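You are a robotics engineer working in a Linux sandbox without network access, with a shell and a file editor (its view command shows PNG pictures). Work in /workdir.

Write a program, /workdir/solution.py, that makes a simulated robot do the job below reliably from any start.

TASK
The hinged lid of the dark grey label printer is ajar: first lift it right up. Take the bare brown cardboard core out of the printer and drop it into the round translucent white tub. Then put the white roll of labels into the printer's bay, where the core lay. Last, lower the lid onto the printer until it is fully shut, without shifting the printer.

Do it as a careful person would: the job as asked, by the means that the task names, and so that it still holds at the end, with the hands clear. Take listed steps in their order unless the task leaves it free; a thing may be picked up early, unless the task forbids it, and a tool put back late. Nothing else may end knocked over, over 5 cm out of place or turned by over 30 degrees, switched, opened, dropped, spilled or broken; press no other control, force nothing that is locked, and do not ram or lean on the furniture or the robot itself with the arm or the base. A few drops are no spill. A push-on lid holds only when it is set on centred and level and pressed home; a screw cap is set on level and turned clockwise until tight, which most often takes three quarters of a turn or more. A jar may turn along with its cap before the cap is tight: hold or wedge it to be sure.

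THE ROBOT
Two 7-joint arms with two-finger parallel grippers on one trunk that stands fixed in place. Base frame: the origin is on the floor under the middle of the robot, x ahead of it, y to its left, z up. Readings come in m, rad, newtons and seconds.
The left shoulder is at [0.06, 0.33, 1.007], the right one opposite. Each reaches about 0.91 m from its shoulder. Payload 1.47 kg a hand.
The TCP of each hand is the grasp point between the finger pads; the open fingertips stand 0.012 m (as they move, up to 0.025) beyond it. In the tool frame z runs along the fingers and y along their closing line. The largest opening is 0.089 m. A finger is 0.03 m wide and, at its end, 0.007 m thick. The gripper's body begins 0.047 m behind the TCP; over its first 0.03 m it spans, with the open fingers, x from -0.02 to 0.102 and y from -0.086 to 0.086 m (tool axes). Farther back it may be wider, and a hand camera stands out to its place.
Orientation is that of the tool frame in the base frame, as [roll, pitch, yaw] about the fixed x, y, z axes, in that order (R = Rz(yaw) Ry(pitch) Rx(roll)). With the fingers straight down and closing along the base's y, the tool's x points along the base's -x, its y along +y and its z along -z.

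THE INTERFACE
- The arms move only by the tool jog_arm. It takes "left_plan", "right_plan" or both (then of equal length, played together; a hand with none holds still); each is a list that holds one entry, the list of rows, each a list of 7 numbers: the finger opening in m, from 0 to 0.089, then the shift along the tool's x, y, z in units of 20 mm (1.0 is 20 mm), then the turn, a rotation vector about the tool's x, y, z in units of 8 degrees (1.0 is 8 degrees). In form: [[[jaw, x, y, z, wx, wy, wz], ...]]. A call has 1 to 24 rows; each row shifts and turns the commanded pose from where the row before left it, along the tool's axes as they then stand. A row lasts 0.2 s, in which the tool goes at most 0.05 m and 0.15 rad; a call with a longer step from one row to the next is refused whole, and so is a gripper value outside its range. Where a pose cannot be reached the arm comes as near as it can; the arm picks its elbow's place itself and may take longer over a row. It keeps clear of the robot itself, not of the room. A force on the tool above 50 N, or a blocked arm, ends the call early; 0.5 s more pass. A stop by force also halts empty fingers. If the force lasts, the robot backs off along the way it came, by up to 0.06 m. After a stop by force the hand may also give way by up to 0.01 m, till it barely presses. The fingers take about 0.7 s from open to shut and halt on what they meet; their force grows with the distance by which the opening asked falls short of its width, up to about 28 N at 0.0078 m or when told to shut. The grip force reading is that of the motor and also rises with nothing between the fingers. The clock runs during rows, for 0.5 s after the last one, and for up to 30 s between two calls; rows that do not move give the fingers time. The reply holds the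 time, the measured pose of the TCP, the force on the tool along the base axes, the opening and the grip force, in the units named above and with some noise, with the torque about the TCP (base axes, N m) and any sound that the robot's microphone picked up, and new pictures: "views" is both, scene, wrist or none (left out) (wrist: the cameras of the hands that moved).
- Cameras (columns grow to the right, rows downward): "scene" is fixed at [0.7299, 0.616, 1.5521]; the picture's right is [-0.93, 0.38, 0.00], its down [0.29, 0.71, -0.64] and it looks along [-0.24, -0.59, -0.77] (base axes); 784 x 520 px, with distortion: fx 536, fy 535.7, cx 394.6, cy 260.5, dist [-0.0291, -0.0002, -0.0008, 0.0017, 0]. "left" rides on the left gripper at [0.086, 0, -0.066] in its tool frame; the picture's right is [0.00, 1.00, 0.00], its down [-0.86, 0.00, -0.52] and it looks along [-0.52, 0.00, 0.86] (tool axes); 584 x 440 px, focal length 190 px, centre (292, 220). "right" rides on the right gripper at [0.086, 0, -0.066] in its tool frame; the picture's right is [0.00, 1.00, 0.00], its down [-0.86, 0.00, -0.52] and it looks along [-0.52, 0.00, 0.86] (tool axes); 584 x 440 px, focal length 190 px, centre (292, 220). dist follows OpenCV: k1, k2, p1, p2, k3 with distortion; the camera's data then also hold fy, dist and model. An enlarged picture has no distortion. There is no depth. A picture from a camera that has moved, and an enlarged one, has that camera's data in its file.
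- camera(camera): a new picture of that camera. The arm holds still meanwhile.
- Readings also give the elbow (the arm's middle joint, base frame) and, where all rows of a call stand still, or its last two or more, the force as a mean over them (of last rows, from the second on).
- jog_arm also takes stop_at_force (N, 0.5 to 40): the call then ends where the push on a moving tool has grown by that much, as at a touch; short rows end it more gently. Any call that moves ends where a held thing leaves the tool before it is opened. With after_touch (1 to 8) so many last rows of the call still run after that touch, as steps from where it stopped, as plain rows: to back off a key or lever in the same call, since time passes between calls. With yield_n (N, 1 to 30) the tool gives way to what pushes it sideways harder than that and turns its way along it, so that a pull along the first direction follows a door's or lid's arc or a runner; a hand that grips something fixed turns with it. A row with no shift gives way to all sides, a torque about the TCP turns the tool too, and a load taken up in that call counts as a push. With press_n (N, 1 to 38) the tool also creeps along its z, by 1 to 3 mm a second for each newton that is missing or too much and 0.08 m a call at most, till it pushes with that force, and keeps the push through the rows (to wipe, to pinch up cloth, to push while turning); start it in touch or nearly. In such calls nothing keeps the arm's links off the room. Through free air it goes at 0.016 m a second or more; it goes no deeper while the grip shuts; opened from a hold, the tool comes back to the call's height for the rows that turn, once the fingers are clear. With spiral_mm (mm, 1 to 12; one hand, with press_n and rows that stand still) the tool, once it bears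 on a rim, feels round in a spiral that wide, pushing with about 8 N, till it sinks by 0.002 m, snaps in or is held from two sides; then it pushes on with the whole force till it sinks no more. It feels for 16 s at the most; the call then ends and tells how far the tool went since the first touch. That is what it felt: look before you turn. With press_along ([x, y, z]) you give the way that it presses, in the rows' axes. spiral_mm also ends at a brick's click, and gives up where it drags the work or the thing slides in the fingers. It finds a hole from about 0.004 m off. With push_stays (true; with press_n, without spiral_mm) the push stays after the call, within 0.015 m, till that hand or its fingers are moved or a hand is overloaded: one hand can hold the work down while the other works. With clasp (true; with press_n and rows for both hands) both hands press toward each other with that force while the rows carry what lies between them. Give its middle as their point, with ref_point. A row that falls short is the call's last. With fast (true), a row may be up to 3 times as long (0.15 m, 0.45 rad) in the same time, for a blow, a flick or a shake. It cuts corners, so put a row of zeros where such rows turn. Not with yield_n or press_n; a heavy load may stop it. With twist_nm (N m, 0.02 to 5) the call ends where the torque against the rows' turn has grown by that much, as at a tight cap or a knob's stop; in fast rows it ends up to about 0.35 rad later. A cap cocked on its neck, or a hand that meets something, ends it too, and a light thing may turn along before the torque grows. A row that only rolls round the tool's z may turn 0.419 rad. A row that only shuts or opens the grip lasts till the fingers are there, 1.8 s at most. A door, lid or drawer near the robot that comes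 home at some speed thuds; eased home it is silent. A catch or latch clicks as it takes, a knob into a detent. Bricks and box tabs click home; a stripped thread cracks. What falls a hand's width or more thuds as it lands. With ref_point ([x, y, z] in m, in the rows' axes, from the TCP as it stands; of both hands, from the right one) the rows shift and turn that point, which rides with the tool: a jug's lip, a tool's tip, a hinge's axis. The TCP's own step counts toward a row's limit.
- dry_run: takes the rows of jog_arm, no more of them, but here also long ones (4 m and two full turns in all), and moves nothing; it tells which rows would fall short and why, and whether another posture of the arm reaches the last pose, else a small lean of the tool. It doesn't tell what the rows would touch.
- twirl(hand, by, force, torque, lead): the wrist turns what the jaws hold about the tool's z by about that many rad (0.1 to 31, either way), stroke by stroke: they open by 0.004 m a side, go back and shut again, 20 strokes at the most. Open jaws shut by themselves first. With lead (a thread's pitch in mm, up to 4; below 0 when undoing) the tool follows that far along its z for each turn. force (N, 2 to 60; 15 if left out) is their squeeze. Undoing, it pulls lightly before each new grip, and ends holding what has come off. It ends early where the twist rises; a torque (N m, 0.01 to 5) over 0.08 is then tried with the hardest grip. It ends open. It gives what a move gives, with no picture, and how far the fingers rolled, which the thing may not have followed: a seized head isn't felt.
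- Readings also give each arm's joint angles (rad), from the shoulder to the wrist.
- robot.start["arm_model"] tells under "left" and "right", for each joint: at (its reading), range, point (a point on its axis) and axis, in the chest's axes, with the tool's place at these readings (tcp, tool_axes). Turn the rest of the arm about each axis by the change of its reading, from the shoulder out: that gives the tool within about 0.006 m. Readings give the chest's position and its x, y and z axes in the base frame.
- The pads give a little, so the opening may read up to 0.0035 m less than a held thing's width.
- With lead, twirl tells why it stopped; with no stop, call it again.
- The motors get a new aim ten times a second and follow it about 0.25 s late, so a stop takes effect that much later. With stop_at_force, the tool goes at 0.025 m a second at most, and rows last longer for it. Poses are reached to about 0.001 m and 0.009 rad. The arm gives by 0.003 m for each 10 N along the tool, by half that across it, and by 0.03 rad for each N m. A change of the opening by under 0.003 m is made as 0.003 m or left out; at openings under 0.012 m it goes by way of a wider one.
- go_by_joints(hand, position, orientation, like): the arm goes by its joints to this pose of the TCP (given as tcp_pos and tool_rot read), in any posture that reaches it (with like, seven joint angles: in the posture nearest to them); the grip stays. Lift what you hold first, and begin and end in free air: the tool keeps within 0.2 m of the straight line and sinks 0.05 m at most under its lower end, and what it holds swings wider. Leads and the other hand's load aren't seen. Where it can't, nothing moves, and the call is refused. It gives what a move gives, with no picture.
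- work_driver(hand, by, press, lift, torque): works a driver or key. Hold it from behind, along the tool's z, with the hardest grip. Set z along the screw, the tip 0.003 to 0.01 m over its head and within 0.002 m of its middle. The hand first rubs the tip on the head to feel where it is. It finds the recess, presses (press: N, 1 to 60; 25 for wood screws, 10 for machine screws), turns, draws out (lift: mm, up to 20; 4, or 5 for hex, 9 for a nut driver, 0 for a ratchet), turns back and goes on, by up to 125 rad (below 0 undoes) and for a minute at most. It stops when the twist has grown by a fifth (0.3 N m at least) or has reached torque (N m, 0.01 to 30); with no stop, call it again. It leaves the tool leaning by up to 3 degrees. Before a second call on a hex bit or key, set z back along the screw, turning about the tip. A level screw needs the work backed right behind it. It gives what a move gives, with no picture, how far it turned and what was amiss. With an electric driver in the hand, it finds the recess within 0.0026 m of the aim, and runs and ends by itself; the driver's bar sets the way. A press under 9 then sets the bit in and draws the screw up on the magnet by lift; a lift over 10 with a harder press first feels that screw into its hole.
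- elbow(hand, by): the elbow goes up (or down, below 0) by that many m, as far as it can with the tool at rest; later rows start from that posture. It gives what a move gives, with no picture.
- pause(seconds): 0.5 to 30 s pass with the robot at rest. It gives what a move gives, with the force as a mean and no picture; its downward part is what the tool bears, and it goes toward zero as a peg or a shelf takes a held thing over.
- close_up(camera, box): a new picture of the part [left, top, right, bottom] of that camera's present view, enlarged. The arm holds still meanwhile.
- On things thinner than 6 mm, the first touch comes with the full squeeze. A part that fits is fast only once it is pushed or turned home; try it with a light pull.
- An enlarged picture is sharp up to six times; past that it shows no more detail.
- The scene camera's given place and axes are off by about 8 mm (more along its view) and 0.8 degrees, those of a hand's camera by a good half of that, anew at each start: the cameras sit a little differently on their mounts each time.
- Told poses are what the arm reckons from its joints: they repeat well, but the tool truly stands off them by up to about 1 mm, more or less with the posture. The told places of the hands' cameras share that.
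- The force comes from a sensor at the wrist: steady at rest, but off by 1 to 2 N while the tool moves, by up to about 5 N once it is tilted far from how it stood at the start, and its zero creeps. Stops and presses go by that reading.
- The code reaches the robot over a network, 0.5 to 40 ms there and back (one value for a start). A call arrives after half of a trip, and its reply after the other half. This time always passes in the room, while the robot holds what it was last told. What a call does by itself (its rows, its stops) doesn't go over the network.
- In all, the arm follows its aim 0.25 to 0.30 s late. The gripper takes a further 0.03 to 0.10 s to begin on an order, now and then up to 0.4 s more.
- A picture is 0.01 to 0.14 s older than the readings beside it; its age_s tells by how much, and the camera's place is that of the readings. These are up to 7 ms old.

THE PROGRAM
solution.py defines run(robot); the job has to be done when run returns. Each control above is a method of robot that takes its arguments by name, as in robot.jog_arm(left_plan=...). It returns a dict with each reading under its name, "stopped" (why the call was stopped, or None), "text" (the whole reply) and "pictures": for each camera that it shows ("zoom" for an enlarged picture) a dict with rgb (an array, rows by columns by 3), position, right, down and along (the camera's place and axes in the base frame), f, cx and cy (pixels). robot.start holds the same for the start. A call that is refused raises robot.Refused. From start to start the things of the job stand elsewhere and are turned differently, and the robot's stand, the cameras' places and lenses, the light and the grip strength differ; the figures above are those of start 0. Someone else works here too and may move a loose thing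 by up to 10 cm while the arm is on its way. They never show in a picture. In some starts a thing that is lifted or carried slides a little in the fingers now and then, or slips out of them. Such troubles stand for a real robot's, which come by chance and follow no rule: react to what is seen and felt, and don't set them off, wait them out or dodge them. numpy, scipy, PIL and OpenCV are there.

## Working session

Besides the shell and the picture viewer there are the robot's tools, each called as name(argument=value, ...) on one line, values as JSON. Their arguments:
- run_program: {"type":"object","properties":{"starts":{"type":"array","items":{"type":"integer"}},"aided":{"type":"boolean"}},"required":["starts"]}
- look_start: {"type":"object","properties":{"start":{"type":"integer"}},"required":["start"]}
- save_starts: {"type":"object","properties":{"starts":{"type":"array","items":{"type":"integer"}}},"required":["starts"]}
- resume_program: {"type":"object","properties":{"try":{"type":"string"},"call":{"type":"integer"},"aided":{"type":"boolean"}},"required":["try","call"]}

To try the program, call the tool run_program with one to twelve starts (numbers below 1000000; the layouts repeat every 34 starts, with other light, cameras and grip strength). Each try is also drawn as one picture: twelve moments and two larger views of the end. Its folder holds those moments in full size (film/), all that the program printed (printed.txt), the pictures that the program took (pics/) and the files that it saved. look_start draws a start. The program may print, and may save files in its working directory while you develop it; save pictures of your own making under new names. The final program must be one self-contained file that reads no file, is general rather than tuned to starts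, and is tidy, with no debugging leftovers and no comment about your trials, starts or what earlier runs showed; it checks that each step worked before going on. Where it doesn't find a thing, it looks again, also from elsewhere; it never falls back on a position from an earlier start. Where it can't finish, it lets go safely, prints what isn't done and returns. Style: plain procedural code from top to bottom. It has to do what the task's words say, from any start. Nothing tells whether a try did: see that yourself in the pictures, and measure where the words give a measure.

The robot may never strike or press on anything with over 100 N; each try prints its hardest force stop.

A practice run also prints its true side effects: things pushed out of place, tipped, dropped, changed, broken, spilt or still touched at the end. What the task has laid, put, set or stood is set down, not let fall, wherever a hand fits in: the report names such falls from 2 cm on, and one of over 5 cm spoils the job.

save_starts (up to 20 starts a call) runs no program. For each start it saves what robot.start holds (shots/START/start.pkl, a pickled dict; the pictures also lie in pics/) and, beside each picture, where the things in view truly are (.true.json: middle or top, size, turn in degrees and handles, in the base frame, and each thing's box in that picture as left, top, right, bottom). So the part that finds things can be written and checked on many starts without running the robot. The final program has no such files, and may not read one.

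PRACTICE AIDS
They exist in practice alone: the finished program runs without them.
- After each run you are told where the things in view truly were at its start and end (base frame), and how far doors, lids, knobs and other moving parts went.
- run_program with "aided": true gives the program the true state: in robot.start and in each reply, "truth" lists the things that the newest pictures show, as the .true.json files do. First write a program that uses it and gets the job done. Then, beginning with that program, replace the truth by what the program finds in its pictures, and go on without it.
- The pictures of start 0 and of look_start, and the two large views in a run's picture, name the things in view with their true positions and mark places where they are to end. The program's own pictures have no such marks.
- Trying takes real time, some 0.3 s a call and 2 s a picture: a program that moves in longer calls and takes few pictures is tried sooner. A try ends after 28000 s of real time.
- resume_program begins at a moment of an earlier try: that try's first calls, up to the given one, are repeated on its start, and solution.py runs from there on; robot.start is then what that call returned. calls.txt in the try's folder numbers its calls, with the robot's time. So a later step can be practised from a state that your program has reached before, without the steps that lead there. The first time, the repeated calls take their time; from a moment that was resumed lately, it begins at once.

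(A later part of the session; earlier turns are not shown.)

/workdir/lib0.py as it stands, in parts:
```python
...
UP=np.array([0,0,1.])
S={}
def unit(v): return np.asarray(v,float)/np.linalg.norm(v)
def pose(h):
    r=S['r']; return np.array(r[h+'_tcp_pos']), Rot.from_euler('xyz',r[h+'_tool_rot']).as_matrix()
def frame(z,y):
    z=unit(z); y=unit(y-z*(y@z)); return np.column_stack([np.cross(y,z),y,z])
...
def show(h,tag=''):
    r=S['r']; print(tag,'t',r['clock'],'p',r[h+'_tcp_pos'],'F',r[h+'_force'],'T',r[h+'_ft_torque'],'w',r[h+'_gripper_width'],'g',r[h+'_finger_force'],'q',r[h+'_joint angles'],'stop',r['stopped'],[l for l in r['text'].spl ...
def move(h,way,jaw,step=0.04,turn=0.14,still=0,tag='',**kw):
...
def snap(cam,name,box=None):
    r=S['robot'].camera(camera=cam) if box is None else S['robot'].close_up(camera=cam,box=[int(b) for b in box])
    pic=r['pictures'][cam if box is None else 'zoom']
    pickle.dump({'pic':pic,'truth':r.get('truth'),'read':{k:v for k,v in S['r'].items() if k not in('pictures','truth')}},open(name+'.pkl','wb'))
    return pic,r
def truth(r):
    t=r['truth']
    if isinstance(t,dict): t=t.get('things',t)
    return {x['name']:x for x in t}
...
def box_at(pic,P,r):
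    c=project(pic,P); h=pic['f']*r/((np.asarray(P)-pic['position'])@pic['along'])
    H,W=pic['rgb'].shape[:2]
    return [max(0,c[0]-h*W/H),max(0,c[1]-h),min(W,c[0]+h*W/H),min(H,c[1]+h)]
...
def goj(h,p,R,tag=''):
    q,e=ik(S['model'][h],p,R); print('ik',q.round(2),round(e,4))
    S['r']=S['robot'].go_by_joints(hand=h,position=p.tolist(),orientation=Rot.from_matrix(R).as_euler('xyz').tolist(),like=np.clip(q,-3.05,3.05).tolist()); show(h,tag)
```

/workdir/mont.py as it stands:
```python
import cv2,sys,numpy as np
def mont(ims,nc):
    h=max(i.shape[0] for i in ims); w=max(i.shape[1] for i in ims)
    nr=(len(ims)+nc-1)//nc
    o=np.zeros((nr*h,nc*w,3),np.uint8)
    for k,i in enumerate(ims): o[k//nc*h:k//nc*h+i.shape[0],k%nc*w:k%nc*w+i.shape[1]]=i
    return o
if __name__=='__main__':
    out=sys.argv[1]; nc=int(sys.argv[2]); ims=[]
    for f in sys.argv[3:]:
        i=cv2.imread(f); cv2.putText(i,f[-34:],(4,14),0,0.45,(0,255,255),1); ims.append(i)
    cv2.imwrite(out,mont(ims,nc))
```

```bash
cd /workdir; sed -i "s/if not l.startswith(('left_','right_','clock','chest'))/if not l.startswith(('left_','right_','clock','chest','left joints','right joints','stopped'))/" lib0.py; grep -v err runs/003_start0/printed.txt | sed -e 's/\["left joints.*//' -e "s/'bare label.*//" | cut -c1-220; cd runs/003_start0; python3 - <<'E'
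import sys; sys.path.insert(0,'/workdir')
import pickle,cv2
from mont import mont
cv2.imwrite('/workdir/v/a.png',mont([pickle.load(open(n+'.pkl','rb'))['pic']['rgb'][...,::-1] for n in ['a0','a1','a2','w2']],2))
E
```

```text
ik [0.38 0.52 0.   1.35 0.   1.28 2.73] 0.0
 t 6.5 p [0.6331, 0.1027, 0.9636] F [0.2, 0.0, 0.1] T [0.0, 0.03, 0.0] w 0.0888 g 0.2 q [0.391, 0.515, -0.017, 1.351, 0.007, 1.274, 2.724] stop None []
 t 8.3 p [0.6043, 0.1315, 0.913] F [-0.6, -0.1, 0.4] T [0.04, -0.06, 0.04] w 0.0 g 22.9 q [0.073, 0.178, 0.288, 2.199, 1.082, 0.26, 1.714] stop None 
 t 10.7 p [0.631, 0.1045, 0.8652] F [-0.5, 0.0, 0.2] T [0.02, -0.06, 0.03] w 0.0 g 22.7 q [0.058, 0.389, 0.372, 2.07, 1.119, 0.145, 1.635] stop None 
       {'printer lid': (24.6, [0.687, 0.048, 0.848]), 
23 t 11.9 p [0.6361, 0.1015, 0.8712] F [-0.3, 0.0, 0.4] T [0.04, -0.02, 0.02] w 0.0 g 22.7 q [0.077, 0.389, 0.349, 2.054, 1.087, 0.159, 1.684] stop None 
       {'printer lid': (24.6, [0.687, 0.048, 0.848]), 
27 t 12.9 p [0.6378, 0.0966, 0.8762] F [-0.7, 0.3, -0.2] T [0.01, -0.06, 0.03] w 0.0 g 22.8 q [0.099, 0.384, 0.33, 2.047, 1.054, 0.166, 1.728] stop None 
       {'printer lid': (26.6, [0.688, 0.048, 0.85]), 
35 t 14.1 p [0.6453, 0.0915, 0.8881] F [-0.7, 0.3, -0.3] T [0.01, -0.07, 0.05] w 0.0 g 22.3 q [0.131, 0.379, 0.295, 2.023, 0.991, 0.183, 1.787] stop None 
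       {'printer lid': (35.7, [0.691, 0.044, 0.856]), 
45 t 15.5 p [0.6537, 0.0824, 0.8971] F [-0.7, 0.3, 0.2] T [0.02, -0.07, 0.05] w 0.0 g 22.2 q [0.178, 0.387, 0.244, 1.983, 0.911, 0.222, 1.887] stop None 
       {'printer lid': (44.9, [0.695, 0.04, 0.862]), 
60 t 17.1 p [0.6672, 0.0681, 0.9096] F [-0.6, 0.1, -0.2] T [0.03, -0.06, 0.04] w 0.0 g 21.7 q [0.243, 0.408, 0.187, 1.923, 0.822, 0.232, 1.997] stop None 
       {'printer lid': (59.5, [0.703, 0.033, 0.869]), 
75 t 18.7 p [0.6826, 0.0537, 0.918] F [-1.1, 0.2, 0.2] T [0.01, -0.08, 0.04] w 0.0 g 22.7 q [0.286, 0.449, 0.147, 1.843, 0.764, 0.267, 2.073] stop None 
       {'printer lid': (74.6, [0.711, 0.024, 0.873]), 
90 t 20.3 p [0.6988, 0.0375, 0.9217] F [-1.0, 0.3, 0.0] T [0.01, -0.09, 0.05] w 0.0 g 22.7 q [0.333, 0.504, 0.099, 1.744, 0.696, 0.314, 2.152] stop None 
       {'printer lid': (89.9, [0.721, 0.015, 0.873]), 
97 t 21.5 p [0.7057, 0.0302, 0.9211] F [-0.6, 0.0, 0.4] T [0.03, -0.06, 0.04] w 0.0 g 22.7 q [0.347, 0.531, 0.093, 1.71, 0.688, 0.304, 2.173] stop None 
       {'printer lid': (96.7, [0.725, 0.011, 0.873]), 
101 t 22.6 p [0.711, 0.0251, 0.9203] F [-0.8, 0.2, 0.4] T [0.02, -0.07, 0.05] w 0.0 g 22.1 q [0.368, 0.553, 0.072, 1.677, 0.661, 0.316, 2.199] stop None 
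       {'printer lid': (101.3, [0.728, 0.008, 0.872]), 
end t 24.9 p [0.714, 0.0208, 0.9179] F [-0.9, 0.2, 0.3] T [0.02, -0.07, 0.04] w 0.0 g 21.5 q [0.377, 0.571, 0.066, 1.656, 0.656, 0.318, 2.208] stop stopped in row 9 (left hand): the force on the tool changed by as much a
       {'printer lid': (105.0, [0.73, 0.006, 0.871]), 
 t 27.1 p [0.6477, 0.09, 0.964] F [0.1, 0.0, -0.1] T [0.0, 0.01, 0.0] w 0.0 g 22.9 q [0.522, 0.607, -0.202, 1.216, 0.117, 1.332, 2.684] stop None 
       {'printer lid': (105.0, [0.73, 0.006, 0.871]), 
 t 28.9 p [0.6474, 0.0895, 0.9635] F [0.0, -0.1, -0.2] T [0.01, 0.0, 0.0] w 0.0888 g 0.2 q [0.522, 0.607, -0.202, 1.216, 0.119, 1.332, 2.686] stop None 
```

View /workdir/v/a.png

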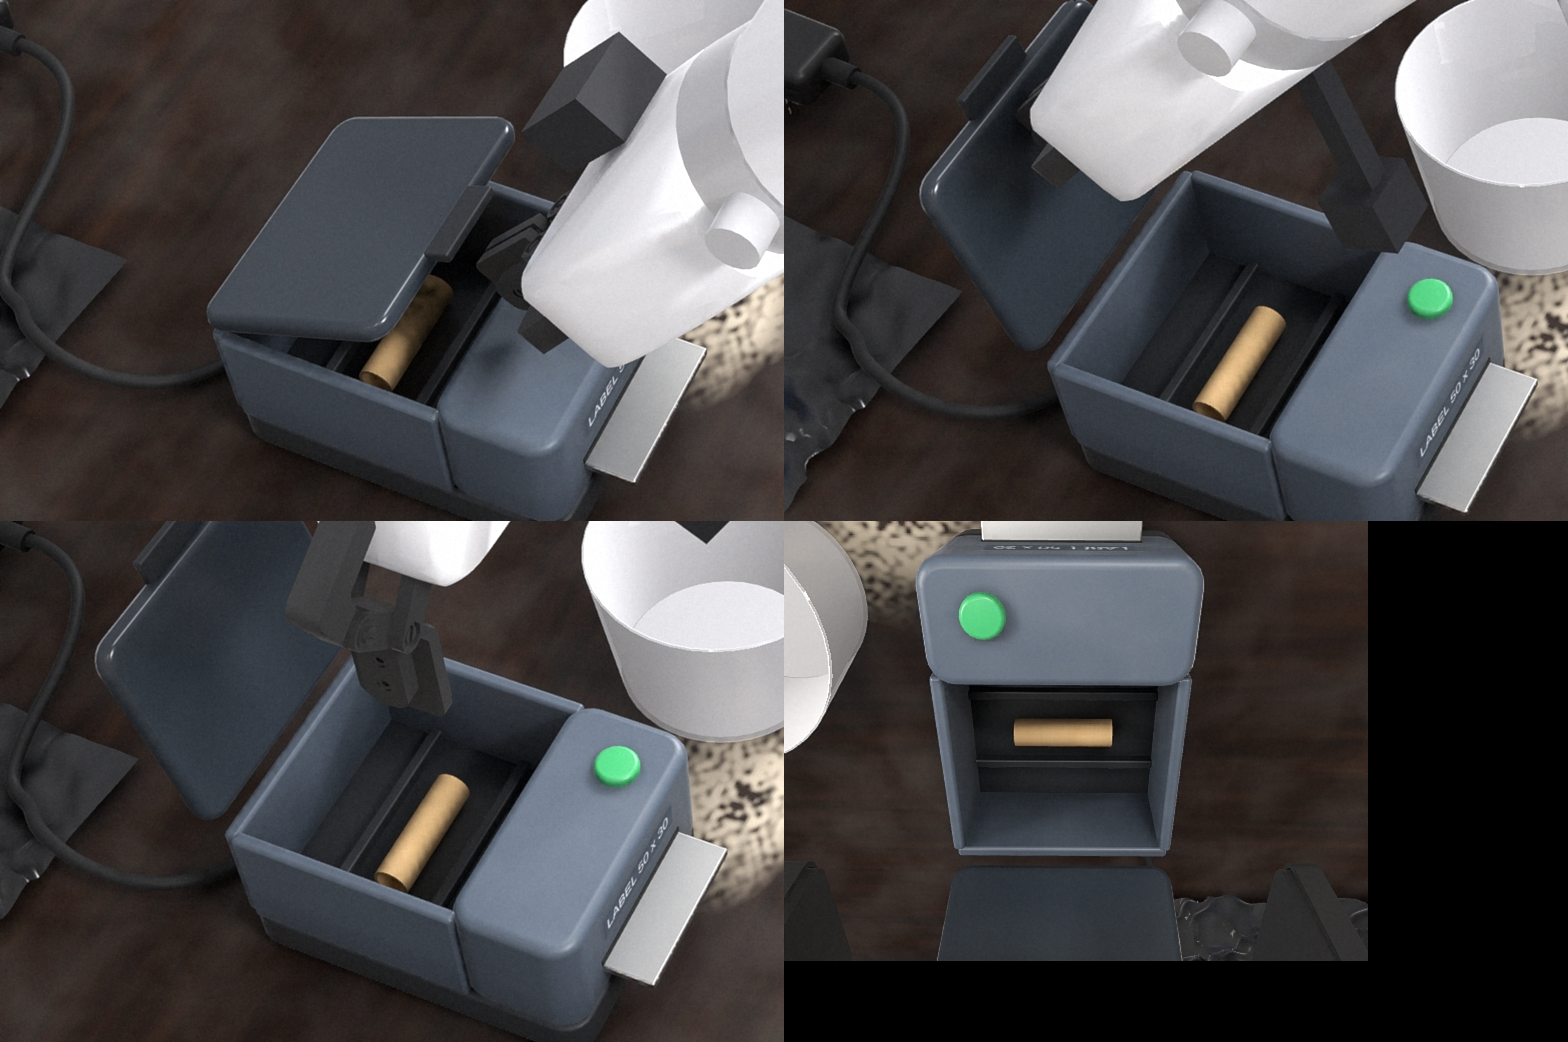

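```bash
cd /workdir; cat >> lib0.py <<'E'
def tip(w): return 0.055*np.cos(np.arcsin((w/2-0.009)/0.055))-0.030
def st():
    T=truth(S['r']); print('      ',{n[:9]:(t.get('now',t.get('yaw')),t.get('centre')) for n,t in T.items() if n in('printer lid','label printer','bare label core','thin used label roll')})
def Rz(a): return Rot.from_euler('z',a,degrees=True).as_matrix()
E
cat lib0.py > solution.py; cat >> solution.py <<'E'
def run(robot):
    S['robot']=robot; S['r']=robot.start; S['model']=robot.start['arm_model']
    T=truth(robot.start)
    sc=robot.start['pictures']['scene']
    piv=np.array(T['printer lid']['pivot']); u=unit(T['printer lid']['axis']); v=np.cross(UP,u)
    def lean(a): a=np.radians(a); return frame(-UP*np.cos(a)-v*np.sin(a),u)
    def arc(r,th): th=np.radians(th); return piv+r*(v*np.cos(th)+UP*np.sin(th))
    h='left'
    goj(h,piv+v*0.12+UP*0.14,lean(0))
    R=lean(35); corner=R@np.array([-0.015,0,0.025])
    p0=arc(0.099,19)-corner
    move(h,[(p0-R[:,2]*0.06,R)],0.0)
    move(h,[(p0,R)],0.0,step=0.01)
    move(h,[(arc(r,th)-corner,R) for th,r in [(23,.096),(27,.094),(35,.092),(45,.09),(60,.088),(75,.088),(90,.088),(98,.088)]],0.0,step=0.01)
    move(h,[(arc(.088,109)-corner,R)],0.0,step=0.001,views='scene',stop_at_force=1.5,tag='end'); st()
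    move(h,[(arc(.12,80)-corner,R),(piv+v*0.10+UP*0.14,lean(0))],0.0)
    cam=np.array([0.086,0,-0.066])
    for i,(a,yaw,cu,cv,cz) in enumerate([(0,0,0,0.2,0.19),(0,-70,0.08,0.17,0.22),(30,0,0,0.26,0.15),(-10,0,0,0.14,0.23),(20,-40,0.1,0.22,0.17),(0,-130,0.06,0.12,0.22),(0,0,-0.07,0.19,0.17)]):
        R=Rz(yaw)@lean(a)
        move(h,[(piv+u*cu+v*cv+UP*cz-R@cam,R)],0.089,still=1,views='wrist',tag='view')
        snap('left','c%d'%i,box_at(S['r']['pictures']['left'],piv+v*0.09-UP*0.02,0.1))
    core=np.array(T['bare label core']['centre'])
    R=lean(6); w=0.063
    p=core+UP*(-0.002)-R[:,2]*tip(0.052)
    move(h,[(p-R[:,2]*0.11,R),(p-R[:,2]*0.06,R)],w,views='wrist')
    move(h,[(p,R)],w,step=0.005,stop_at_force=4,views='both',tag='down'); st()
    snap('scene','a0',box_at(sc,piv+v*0.06+UP*0.01,0.1))
    move(h,[],0.049,still=3,views='wrist',tag='grip'); st()
    move(h,[(p-R[:,2]*0.10,R)],0.049,step=0.01,views='both',tag='up'); st()
    tub=np.array(T['weighing tub']['centre'])
    q=np.array([*tub[:2],0.895])
    move(h,[(q,R)],0.049,step=0.02,views='both',tag='over'); st()
    move(h,[(q-UP*0.065,R)],0.049,step=0.005,stop_at_force=4,views='both',tag='in'); st()
    move(h,[],0.06,still=3,views='both',tag='drop'); st()
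    move(h,[(q+UP*0.05,R)],0.06,views='both'); st()
    roll=np.array(T['thin used label roll']['centre']); ya=T['thin used label roll']['yaw']
    dy=(ya-45+170)%180-170
    Rr=Rz(dy)@R
    p=roll-R[:,2]*0-Rr[:,2]*(tip(0.052)-0.009)
    move(h,[(p+UP*0.16,Rr)],0.08,views='both'); st()
    move(h,[(p+UP*0.03,Rr)],0.08,step=0.02)
    move(h,[(p,Rr)],0.08,step=0.005,stop_at_force=4,views='both',tag='down'); st()
    move(h,[],0.044,still=3,views='both',tag='grip'); st()
    p2=core+UP*0.0085-R[:,2]*(tip(0.052)-0.009)
    move(h,[(p+UP*0.11,Rr),(p2-R[:,2]*0.09,R)],0.044,step=0.02,views='both',tag='over'); st()
    move(h,[(p2-R[:,2]*0.006,R)],0.044,step=0.005,stop_at_force=4,tag='down')
    move(h,[(p2+R[:,2]*0.005,R)],0.044,step=0.001,stop_at_force=2.5,views='both',tag='touch'); st()
    move(h,[],0.06,still=3,views='both',tag='release'); st()
    move(h,[(p2-R[:,2]*0.08,R),(piv+v*0.06+UP*0.15,R)],0.06,step=0.015,views='both'); st()
    R=lean(30); corner=R@np.array([0.015,0,0.025])
    p0=arc(0.105,124)-corner
    move(h,[(p0-R[:,2]*0.07,R)],0.0,still=2)
    move(h,[(p0,R)],0.0,step=0.005,stop_at_force=3,views='scene',tag='behind'); st()
    snap('scene','a1',box_at(sc,piv+UP*0.08,0.1))
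    for th,r,a in [(110,.1,30),(95,.097,25),(80,.094,20),(65,.09,15),(50,.088,10),(35,.088,5),(20,.088,0),(10,.088,0)]:
        R=lean(a); corner=R@np.array([0.015,0,0.025])
        move(h,[(arc(r,th)-corner,R)],0.0,step=0.007,views='scene',tag=str(th)); st()
    for f in (2,4,8):
        move(h,[(arc(.088,-3)-corner,R)],0.0,step=0.001,stop_at_force=f,views='scene',tag='press'); st()
    snap('scene','a2',box_at(sc,piv+v*0.06+UP*0.01,0.1))
    move(h,[(piv+v*0.10+UP*0.12,R)],0.0,views='both'); st()
    snap('scene','a3',box_at(sc,piv+v*0.06+UP*0.01,0.1))
E
cat > pk.py <<'E'
import sys,pickle,cv2
from mont import mont
d=sys.argv[1]
cv2.imwrite('/workdir/v/a.png',mont([pickle.load(open(d+'/'+n+'.pkl','rb'))['pic']['rgb'][...,::-1] for n in sys.argv[3:]],int(sys.argv[2])))
E
```

```text
(no output)
```

run_program(starts=[0], aided=true)

```text
start 0: the program ran to its end; ended at 107 s after 56 calls; force stops 0; side effects: none; picture: runs/004_start0/film.png
truly, at the start (base frame, m): printer lid middle [0.687, 0.048, 0.848], turned to 24.6 degrees (shut 0.0, open 105.0); bare label core middle [0.682, 0.054, 0.777], turned -135.0 degrees; weighing tub middle [0.53, -0.006, 0.788], turned -50.0 degrees; thin used label roll middle [0.738, 0.291, 0.766], turned -123.0 degrees; printer's roll bay top [0.682, 0.054, 0.77], turned -135.0 degrees; print key middle [0.606, 0.087, 0.826], slid to -0.0 (shut 0.0, open 0.002); label printer middle [0.657, 0.078, 0.787], turned -135.0 degrees
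truly, at the end (base frame, m): printer lid middle [0.683, 0.052, 0.83], turned to 2.6 degrees (shut 0.0, open 105.0); bare label core middle [0.533, -0.008, 0.761], turned -135.0 degrees; weighing tub middle [0.53, -0.006, 0.788], turned -50.0 degrees; print key middle [0.606, 0.087, 0.826], slid to -0.0 (shut 0.0, open 0.002); label printer middle [0.657, 0.078, 0.787], turned -135.0 degrees; label printer cord middle [0.797, -0.049, 0.764]; label printer plug middle [0.826, -0.19, 0.771], turned -135.0 degrees; black wrapping sheet middle [0.959, -0.033, 0.755], its own corners [[0.981, 0.146, 0.761], [0.782, -0.045, 0.757], [0.944, -0.207, 0.753], [1.134, -0.019, 0.76]], 86% lying open; tare key middle [1.011, 0.241, 0.777], slid to -0.0 (shut 0.0, open 0.002)
truly, parts that move: printer lid turns from 0 (shut) to 105 (open) degrees: 24.6 at the start, 2.5 to 105 on the way, 2.6 at the end; print key slides from 0 (shut) to 2 (open) mm: -0 at the start, -0 to -0 on the way, -0 at the end; tare key slides from 0 (shut) to 2 (open) mm: -0 at the start, -0 to -0 on the way, -0 at the end; on/off key slides from 0 (shut) to 2 (open) mm: -0 at the start, -0 to -0 on the way, -0 at the end
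]), 'thin used': (45.0, [0.681, 0.054, 0.786]), 'label pri': (-135.0, [0.657, 0.078, 0.787])}
10 t 99.6 p [0.667, 0.0686, 0.8639] F [0.0, 0.0, -0.1] T [0.01, 0.0, 0.01] w 0.0 g 21.9 q [0.616, 0.794, -0.332, 1.223, 0.26, 1.166, 2.63] stop None []
    err [-0.3 -0.1 -0.4] [-0.32  0.11 -0.01]
       {'printer l': (3.1, [0.683, 0.052, 0.831]), 'bare labe': (-135.0, [0.533, -0.008, 0.761]), 'thin used': (45.0, [0.681, 0.054, 0.786]), 'label pri': (-135.0, [0.657, 0.078, 0.787])}
press t 101.0 p [0.6676, 0.0687, 0.8622] F [0.2, -0.2, 0.4] T [0.03, 0.0, 0.01] w 0.0 g 21.5 q [0.616, 0.796, -0.332, 1.222, 0.26, 1.164, 2.63] stop stopped in row 4 (left hand): the force on the tool changed by as much as was asked; the commanded pose now lies on the row's line, as far along as the tool got []
    err [ 1.1 -0.8 17.8] [-0.32 -0.   -0.01]
       {'printer l': (2.6, [0.683, 0.052, 0.83]), 'bare labe': (-135.0, [0.533, -0.008, 0.761]), 'thin used': (45.0, [0.681, 0.054, 0.786]), 'label pri': (-135.0, [0.657, 0.078, 0.787])}
press t 102.7 p [0.6675, 0.0688, 0.8622] F [0.2, -0.3, 0.9] T [0.03, 0.0, 0.0] w 0.0 g 21.8 q [0.616, 0.796, -0.332, 1.223, 0.262, 1.164, 2.63] stop stopped in row 6 (left hand): the force on the tool changed by as much as was asked; the commanded pose now lies on the row's line, as far along as the tool got []
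    err [ 1.  -0.7 17.8] [-0.32  0.11 -0.01]
       {'printer l': (2.6, [0.683, 0.052, 0.83]), 'bare labe': (-135.0, [0.533, -0.008, 0.761]), 'thin used': (45.0, [0.681, 0.054, 0.786]), 'label pri': (-135.0, [0.657, 0.078, 0.787])}
press t 105.0 p [0.6674, 0.0688, 0.8621] F [0.2, -0.2, 1.8] T [0.01, 0.02, 0.01] w 0.0 g 21.3 q [0.616, 0.796, -0.332, 1.223, 0.26, 1.164, 2.63] stop stopped in row 9 (left hand): the force on the tool changed by as much as was asked; the commanded pose now lies on the row's line, as far along as the tool got []
    err [ 0.9 -0.7 17.7] [-0.32 -0.   -0.01]
       {'printer l': (2.5, [0.683, 0.052, 0.83]), 'bare labe': (-135.0, [0.533, -0.008, 0.761]), 'thin used': (45.0, [0.681, 0.054, 0.786]), 'label pri': (-135.0, [0.657, 0.078, 0.787])}
 t 106.4 p [0.6464, 0.088, 0.9441] F [0.2, 0.0, 0.1] T [-0.01, 0.01, 0.0] w 0.0 g 22.3 q [0.639, 0.627, -0.365, 1.272, 0.216, 1.281, 2.632] stop None []
    err [-0.9 -0.7  0.1] [ 0.21 -0.11 -0.01]
       {'printer l': (2.6, [0.683, 0.052, 0.83]), 'bare labe': (-135.0, [0.533, -0.008, 0.761]), 'thin used': (45.0, [0.681, 0.054, 0.786]), 'label pri': (-135.0, [0.657, 0.078, 0.787])}
```

```bash
cd /workdir; grep -v err runs/004_start0/printed.txt | sed -e 's/ T \[[^]]*\]//' -e 's/ q \[[^]]*\]//' -e 's/(left hand): the force.*got//' -e "s/, 'label pri.*//"| cut -c1-200 | tail -n +14; python3 pk.py runs/004_start0 2 a0 a1 a2 a3
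```

```text
view t 33.8 p [0.5902, 0.1378, 0.9785] F [0.1, 0.0, 0.0] w 0.0888 g 0.1 stop None []
view t 38.0 p [0.5952, 0.0419, 0.9274] F [0.1, 0.5, -0.2] w 0.0888 g 0.1 stop None []
 t 39.6 p [0.6758, 0.0594, 0.8574] F [0.0, -0.3, -0.4] w 0.0627 g 0.0 stop None []
down t 43.1 p [0.6799, 0.0552, 0.8] F [-0.2, -0.1, 0.0] w 0.0624 g 0.0 stop stopped in row 13  []
       {'printer l': (105.0, [0.73, 0.006, 0.871]), 'bare labe': (-135.0, [0.682, 0.054, 0.778]), 'thin used': (-123.0, [0.738, 0.291, 0.766])
grip t 44.5 p [0.6791, 0.0559, 0.7999] F [-0.1, 0.0, 0.1] w 0.0516 g 6.9 stop None []
       {'printer l': (105.0, [0.73, 0.006, 0.871]), 'bare labe': (-135.0, [0.682, 0.054, 0.777]), 'thin used': (-123.0, [0.738, 0.291, 0.766])
up t 47.1 p [0.674, 0.0631, 0.8964] F [-0.1, 0.1, -0.2] w 0.0516 g 7.1 stop None []
       {'printer l': (105.0, [0.73, 0.006, 0.871]), 'bare labe': (-135.0, [0.677, 0.061, 0.874]), 'thin used': (-123.0, [0.738, 0.291, 0.766])
over t 49.3 p [0.53, -0.0056, 0.8947] F [-0.2, -0.1, 0.0] w 0.0516 g 7.2 stop None []
       {'printer l': (105.0, [0.73, 0.006, 0.871]), 'bare labe': (-135.0, [0.533, -0.008, 0.873]), 'thin used': (-123.0, [0.738, 0.291, 0.766])
in t 52.5 p [0.5308, -0.0062, 0.8295] F [0.0, -0.2, -0.2] w 0.0516 g 7.5 stop None []
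       {'printer l': (105.0, [0.73, 0.006, 0.871]), 'bare labe': (-135.0, [0.533, -0.008, 0.807]), 'thin used': (-123.0, [0.738, 0.291, 0.766])
drop t 54.1 p [0.5308, -0.0062, 0.8295] F [-0.1, -0.2, 0.0] w 0.06 g 0.0 stop None []
       {'printer l': (105.0, [0.73, 0.006, 0.871]), 'bare labe': (-135.0, [0.533, -0.008, 0.761]), 'thin used': (-123.0, [0.738, 0.291, 0.766])
 t 55.5 p [0.5295, -0.0058, 0.9456] F [0.0, -0.1, 0.1] w 0.06 g 0.1 stop None []
       {'printer l': (105.0, [0.73, 0.006, 0.871]), 'bare labe': (-135.0, [0.533, -0.008, 0.761]), 'thin used': (-123.0, [0.738, 0.291, 0.766])
 t 60.5 p [0.7322, 0.2835, 0.9386] F [0.1, -0.1, -0.2] w 0.0801 g 0.1 stop None ['left hand out of reach, approached as far as the arm can: row 21 (row 21: the arm is stretched; short by 0.009 m and 0
       {'printer l': (105.0, [0.73, 0.006, 0.871]), 'bare labe': (-135.0, [0.533, -0.008, 0.761]), 'thin used': (-123.0, [0.738, 0.291, 0.766])
 t 62.5 p [0.7402, 0.2904, 0.81] F [0.3, -0.1, 0.0] w 0.0801 g 0.0 stop None []
down t 64.5 p [0.7386, 0.2901, 0.7787] F [0.1, -0.1, -0.1] w 0.0801 g 0.0 stop None []
       {'printer l': (105.0, [0.73, 0.006, 0.871]), 'bare labe': (-135.0, [0.533, -0.008, 0.761]), 'thin used': (-123.0, [0.738, 0.291, 0.766])
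grip t 66.1 p [0.7384, 0.2902, 0.7786] F [0.0, 0.0, -0.2] w 0.0519 g 27.5 stop None []
       {'printer l': (105.0, [0.73, 0.006, 0.871]), 'bare labe': (-135.0, [0.533, -0.008, 0.761]), 'thin used': (-123.0, [0.738, 0.291, 0.766])
over t 72.8 p [0.675, 0.0617, 0.8873] F [0.2, 0.3, -0.6] w 0.0519 g 27.4 stop None []
       {'printer l': (105.0, [0.73, 0.006, 0.871]), 'bare labe': (-135.0, [0.533, -0.008, 0.761]), 'thin used': (45.0, [0.675, 0.062, 0.871])
down t 76.8 p [0.6811, 0.0539, 0.8041] F [0.0, -0.1, -0.4] w 0.0519 g 26.9 stop None []
touch t 78.5 p [0.6807, 0.0544, 0.8024] F [0.1, 0.0, 0.1] w 0.0519 g 27.8 stop stopped in row 6  []
       {'printer l': (105.0, [0.73, 0.006, 0.871]), 'bare labe': (-135.0, [0.533, -0.008, 0.761]), 'thin used': (45.0, [0.68, 0.055, 0.786])
release t 79.9 p [0.6808, 0.0543, 0.8024] F [0.0, -0.1, -0.2] w 0.06 g 0.1 stop None []
       {'printer l': (105.0, [0.73, 0.006, 0.871]), 'bare labe': (-135.0, [0.533, -0.008, 0.761]), 'thin used': (45.0, [0.681, 0.054, 0.786])
 t 83.1 p [0.6746, 0.0613, 0.9732] F [0.0, 0.2, -0.5] w 0.06 g 0.2 stop None []
       {'printer l': (105.0, [0.73, 0.006, 0.871]), 'bare labe': (-135.0, [0.533, -0.008, 0.761]), 'thin used': (45.0, [0.681, 0.054, 0.786])
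 t 84.8 p [0.7356, 0.0011, 1.002] F [-0.5, -0.1, 0.1] w 0.0 g 22.3 stop None []
behind t 88.3 p [0.7595, -0.0233, 0.9398] F [-0.5, -0.2, 0.2] w 0.0 g 22.1 stop None []
       {'printer l': (105.0, [0.73, 0.006, 0.871]), 'bare labe': (-135.0, [0.533, -0.008, 0.761]), 'thin used': (45.0, [0.681, 0.054, 0.786])
110 t 90.0 p [0.7427, -0.0075, 0.9478] F [0.1, -0.6, 1.1] w 0.0 g 22.0 stop None []
       {'printer l': (101.6, [0.728, 0.008, 0.871]), 'bare labe': (-135.0, [0.533, -0.008, 0.761]), 'thin used': (45.0, [0.681, 0.054, 0.786])
95 t 91.4 p [0.7252, 0.01, 0.9486] F [-0.2, -0.4, -0.3] w 0.0 g 21.9 stop None []
       {'printer l': (86.3, [0.718, 0.017, 0.874]), 'bare labe': (-135.0, [0.533, -0.008, 0.761]), 'thin used': (45.0, [0.681, 0.054, 0.786])
80 t 92.8 p [0.7107, 0.0257, 0.9461] F [-0.1, -0.2, 0.1] w 0.0 g 21.9 stop None []
       {'printer l': (74.0, [0.711, 0.024, 0.873]), 'bare labe': (-135.0, [0.533, -0.008, 0.761]), 'thin used': (45.0, [0.681, 0.054, 0.786])
65 t 94.2 p [0.6968, 0.0398, 0.9332] F [0.1, -0.3, 0.1] w 0.0 g 21.7 stop None []
       {'printer l': (58.3, [0.702, 0.033, 0.868]), 'bare labe': (-135.0, [0.533, -0.008, 0.761]), 'thin used': (45.0, [0.681, 0.054, 0.786])
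50 t 95.6 p [0.6853, 0.0504, 0.9187] F [-0.1, -0.1, 0.1] w 0.0 g 21.9 stop None []
       {'printer l': (42.9, [0.694, 0.041, 0.861]), 'bare labe': (-135.0, [0.533, -0.008, 0.761]), 'thin used': (45.0, [0.681, 0.054, 0.786])
35 t 97.0 p [0.6764, 0.0605, 0.9004] F [0.0, 0.1, -0.2] w 0.0 g 21.7 stop None []
       {'printer l': (28.1, [0.688, 0.047, 0.851]), 'bare labe': (-135.0, [0.533, -0.008, 0.761]), 'thin used': (45.0, [0.681, 0.054, 0.786])
20 t 98.4 p [0.67, 0.0652, 0.8796] F [0.0, -0.1, -0.1] w 0.0 g 22.5 stop None []
       {'printer l': (14.0, [0.685, 0.051, 0.84]), 'bare labe': (-135.0, [0.533, -0.008, 0.761]), 'thin used': (45.0, [0.681, 0.054, 0.786])
10 t 99.6 p [0.667, 0.0686, 0.8639] F [0.0, 0.0, -0.1] w 0.0 g 21.9 stop None []
       {'printer l': (3.1, [0.683, 0.052, 0.831]), 'bare labe': (-135.0, [0.533, -0.008, 0.761]), 'thin used': (45.0, [0.681, 0.054, 0.786])
press t 101.0 p [0.6676, 0.0687, 0.8622] F [0.2, -0.2, 0.4] w 0.0 g 21.5 stop stopped in row 4  []
       {'printer l': (2.6, [0.683, 0.052, 0.83]), 'bare labe': (-135.0, [0.533, -0.008, 0.761]), 'thin used': (45.0, [0.681, 0.054, 0.786])
press t 102.7 p [0.6675, 0.0688, 0.8622] F [0.2, -0.3, 0.9] w 0.0 g 21.8 stop stopped in row 6  []
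       {'printer l': (2.6, [0.683, 0.052, 0.83]), 'bare labe': (-135.0, [0.533, -0.008, 0.761]), 'thin used': (45.0, [0.681, 0.054, 0.786])
press t 105.0 p [0.6674, 0.0688, 0.8621] F [0.2, -0.2, 1.8] w 0.0 g 21.3 stop stopped in row 9  []
       {'printer l': (2.5, [0.683, 0.052, 0.83]), 'bare labe': (-135.0, [0.533, -0.008, 0.761]), 'thin used': (45.0, [0.681, 0.054, 0.786])
 t 106.4 p [0.6464, 0.088, 0.9441] F [0.2, 0.0, 0.1] w 0.0 g 22.3 stop None []
       {'printer l': (2.6, [0.683, 0.052, 0.83]), 'bare labe': (-135.0, [0.533, -0.008, 0.761]), 'thin used': (45.0, [0.681, 0.054, 0.786])
```

View /workdir/v/a.png

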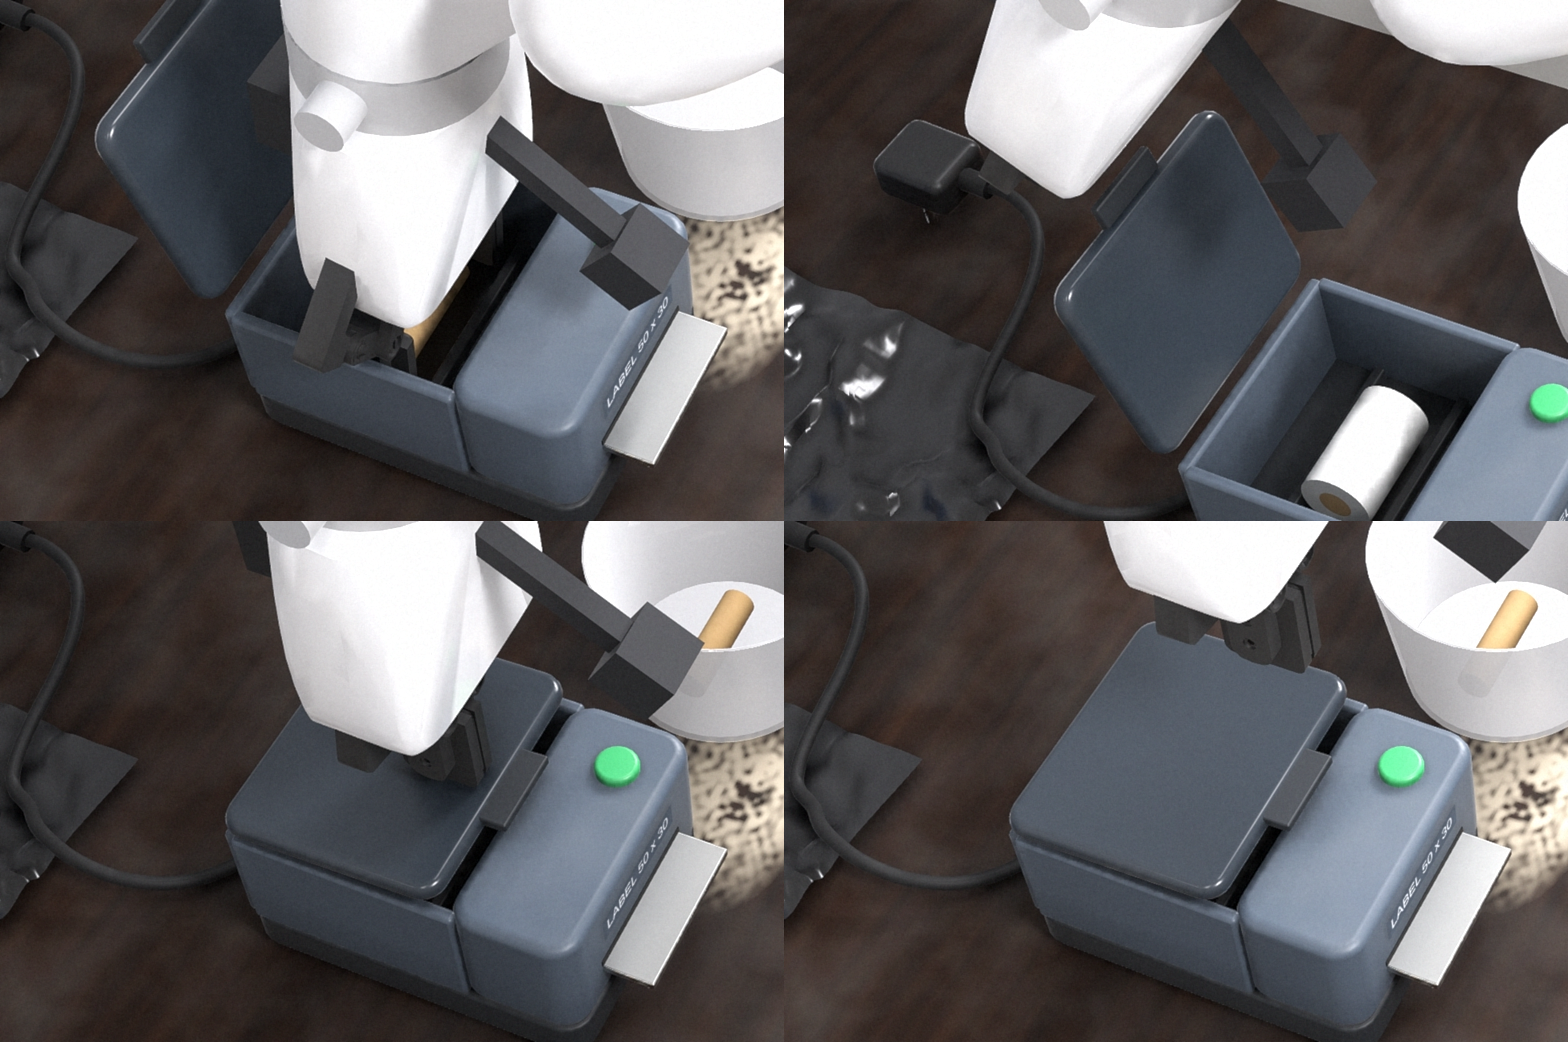

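```bash
cd /workdir; tail -8 runs/004_start0/calls.txt; cat lib0.py > solution.py; cat >> solution.py <<'E'
def run(robot):
    S['robot']=robot; S['r']=robot.start; h='left'
    p,R=pose(h)
    for f in (12,16,20,25,30,36):
        move(h,[(p-UP*0.015,R)],0.0,step=0.001,stop_at_force=f,views='scene',tag='press %d'%f); st()
        if truth(S['r'])['printer lid']['now']<1: break
    print(S['r']['text'], list(S['r'].keys()))
    move(h,[(p+UP*0.05,R)],0.0,views='scene'); st()
    move(h,[(p+UP*0.002,R)],0.0,step=0.01)
    move(h,[(p-UP*0.012,R)],0.0,step=0.001,stop_at_force=3,views='scene',tag='feel'); st()
    move(h,[(p+UP*0.09,R)],0.0,views='scene'); st()
    snap('scene','a3',box_at(S['r']['pictures']['scene'],p-UP*0.04,0.1))
E
python3 pk.py runs/004_start0 3 c0 c1 c2 c3 c4 c5
```

```text
49 98.4 s jog_arm
50 99.6 s jog_arm
51 101.0 s jog_arm
52 102.7 s jog_arm
53 105.0 s jog_arm
54 105.1 s close_up
55 106.4 s jog_arm
56 106.5 s close_up
```

resume_program(try="004_start0", call=53, aided=true)

```text
start 0: the program ran to its end; ended at 121 s after 8 calls; force stops 0; side effects: none; picture: runs/005_start0/film.png
truly, at the start (base frame, m): printer lid middle [0.687, 0.048, 0.848], turned to 24.6 degrees (shut 0.0, open 105.0); bare label core middle [0.682, 0.054, 0.777], turned -135.0 degrees; weighing tub middle [0.53, -0.006, 0.788], turned -50.0 degrees; thin used label roll middle [0.738, 0.291, 0.766], turned -123.0 degrees; printer's roll bay top [0.682, 0.054, 0.77], turned -135.0 degrees; print key middle [0.606, 0.087, 0.826], slid to -0.0 (shut 0.0, open 0.002); label printer middle [0.657, 0.078, 0.787], turned -135.0 degrees
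truly, at the end (base frame, m): printer lid middle [0.683, 0.053, 0.828], turned to -0.0 degrees (shut 0.0, open 105.0); bare label core middle [0.533, -0.008, 0.761], turned -135.0 degrees; weighing tub middle [0.53, -0.006, 0.788], turned -50.0 degrees; thin used label roll middle [0.681, 0.054, 0.786], turned 45.0 degrees; print key middle [0.606, 0.087, 0.826], slid to -0.0 (shut 0.0, open 0.002); label printer middle [0.657, 0.078, 0.787], turned -135.0 degrees; label printer cord middle [0.797, -0.049, 0.764]; label printer plug middle [0.826, -0.19, 0.771], turned -135.0 degrees; black wrapping sheet middle [0.959, -0.033, 0.755], its own corners [[0.981, 0.146, 0.761], [0.782, -0.045, 0.757], [0.944, -0.207, 0.753], [1.134, -0.019, 0.76]], 86% lying open; tare key middle [1.011, 0.241, 0.777], slid to -0.0 (shut 0.0, open 0.002); on/off key middle [1.036, 0.254, 0.777], slid to -0.0 (shut 0.0, open 0.002)
truly, parts that move: printer lid turns from 0 (shut) to 105 (open) degrees: 24.6 at the start, -0 to 105 on the way, -0 at the end; print key slides from 0 (shut) to 2 (open) mm: -0 at the start, -0 to -0 on the way, -0 at the end; tare key slides from 0 (shut) to 2 (open) mm: -0 at the start, -0 to -0 on the way, -0 at the end; on/off key slides from 0 (shut) to 2 (open) mm: -0 at the start, -0 to -0 on the way, -0 at the end
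4, 0.0]
right_gripper_width: 0.0888
right_finger_force: 0.1
right_joint angles: [0.955, -0.361, -0.297, 2.087, -0.105, 1.401, -2.449]
right_elbow: [0.04, -0.3849, 1.2987]
left joints allow a turn about the tool's z of: [6.109, -0.524]
chest position: [-0.0001, 0.0001, 1.0071]
chest axes: [[1.0, 0.0, 0.0001], [0.0, 1.0, 0.0], [-0.0001, 0.0, 1.0]]
heard: click
stopped in row 15 (left hand): the force on the tool changed by as much as was asked; the commanded pose now lies on the row's line, as far along as the tool got ['stopped', 'text', 'clock', 'left_tcp_pos', 'left_tool_rot', 'left_force', 'left_ft_torque', 'left_gripper_width', 'left_finger_force', 'left_joint angles', 'left_elbow', 'right_tcp_pos', 'right_tool_rot', 'right_force', 'right_ft_torque', 'right_gripper_width', 'right_finger_force', 'right_joint angles', 'right_elbow', "left joints allow a turn about the tool's z of", 'chest position', 'chest axes', 'heard', 'stopped in row 15 (left hand)', 'truth', 'pictures']
 t 115.9 p [0.6677, 0.0676, 0.9123] F [0.3, -0.4, -0.1] T [0.07, 0.04, 0.01] w 0.0 g 21.7 q [0.609, 0.764, -0.339, 1.131, 0.246, 1.286, 2.646] stop None []
    err [ 0.4 -0.9 -0.2] [0.06 0.   0.  ]
       {'printer l': (-0.0, [0.683, 0.053, 0.828]), 'bare labe': (-135.0, [0.533, -0.008, 0.761]), 'thin used': (45.0, [0.681, 0.054, 0.786]), 'label pri': (-135.0, [0.657, 0.078, 0.787])}
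 t 117.5 p [0.6674, 0.0684, 0.8639] F [0.0, -0.2, -0.2] T [0.03, 0.01, 0.01] w 0.0 g 21.4 q [0.616, 0.796, -0.332, 1.22, 0.26, 1.169, 2.632] stop None []
    err [ 0.1 -0.1 -0.6] [-0.06  0.    0.  ]
feel t 119.9 p [0.6675, 0.0685, 0.8585] F [0.0, 0.0, 0.4] T [0.0, 0.0, 0.01] w 0.0 g 21.9 q [0.616, 0.801, -0.33, 1.223, 0.262, 1.159, 2.63] stop stopped in row 9 (left hand): the force on the tool changed by as much as was asked; the commanded pose now lies on the row's line, as far along as the tool got []
    err [0.2 0.  8. ] [0.06 0.   0.  ]
       {'printer l': (-0.0, [0.683, 0.053, 0.828]), 'bare labe': (-135.0, [0.533, -0.008, 0.761]), 'thin used': (45.0, [0.681, 0.054, 0.786]), 'label pri': (-135.0, [0.657, 0.078, 0.787])}
 t 121.2 p [0.6668, 0.0689, 0.9522] F [0.2, -0.2, 0.0] T [0.04, 0.02, 0.01] w 0.0 g 22.1 q [0.597, 0.749, -0.342, 1.04, 0.239, 1.388, 2.653] stop None []
    err [-0.5  0.4 -0.3] [0.06 0.   0.  ]
       {'printer l': (-0.0, [0.683, 0.053, 0.828]), 'bare labe': (-135.0, [0.533, -0.008, 0.761]), 'thin used': (45.0, [0.681, 0.054, 0.786]), 'label pri': (-135.0, [0.657, 0.078, 0.787])}
```

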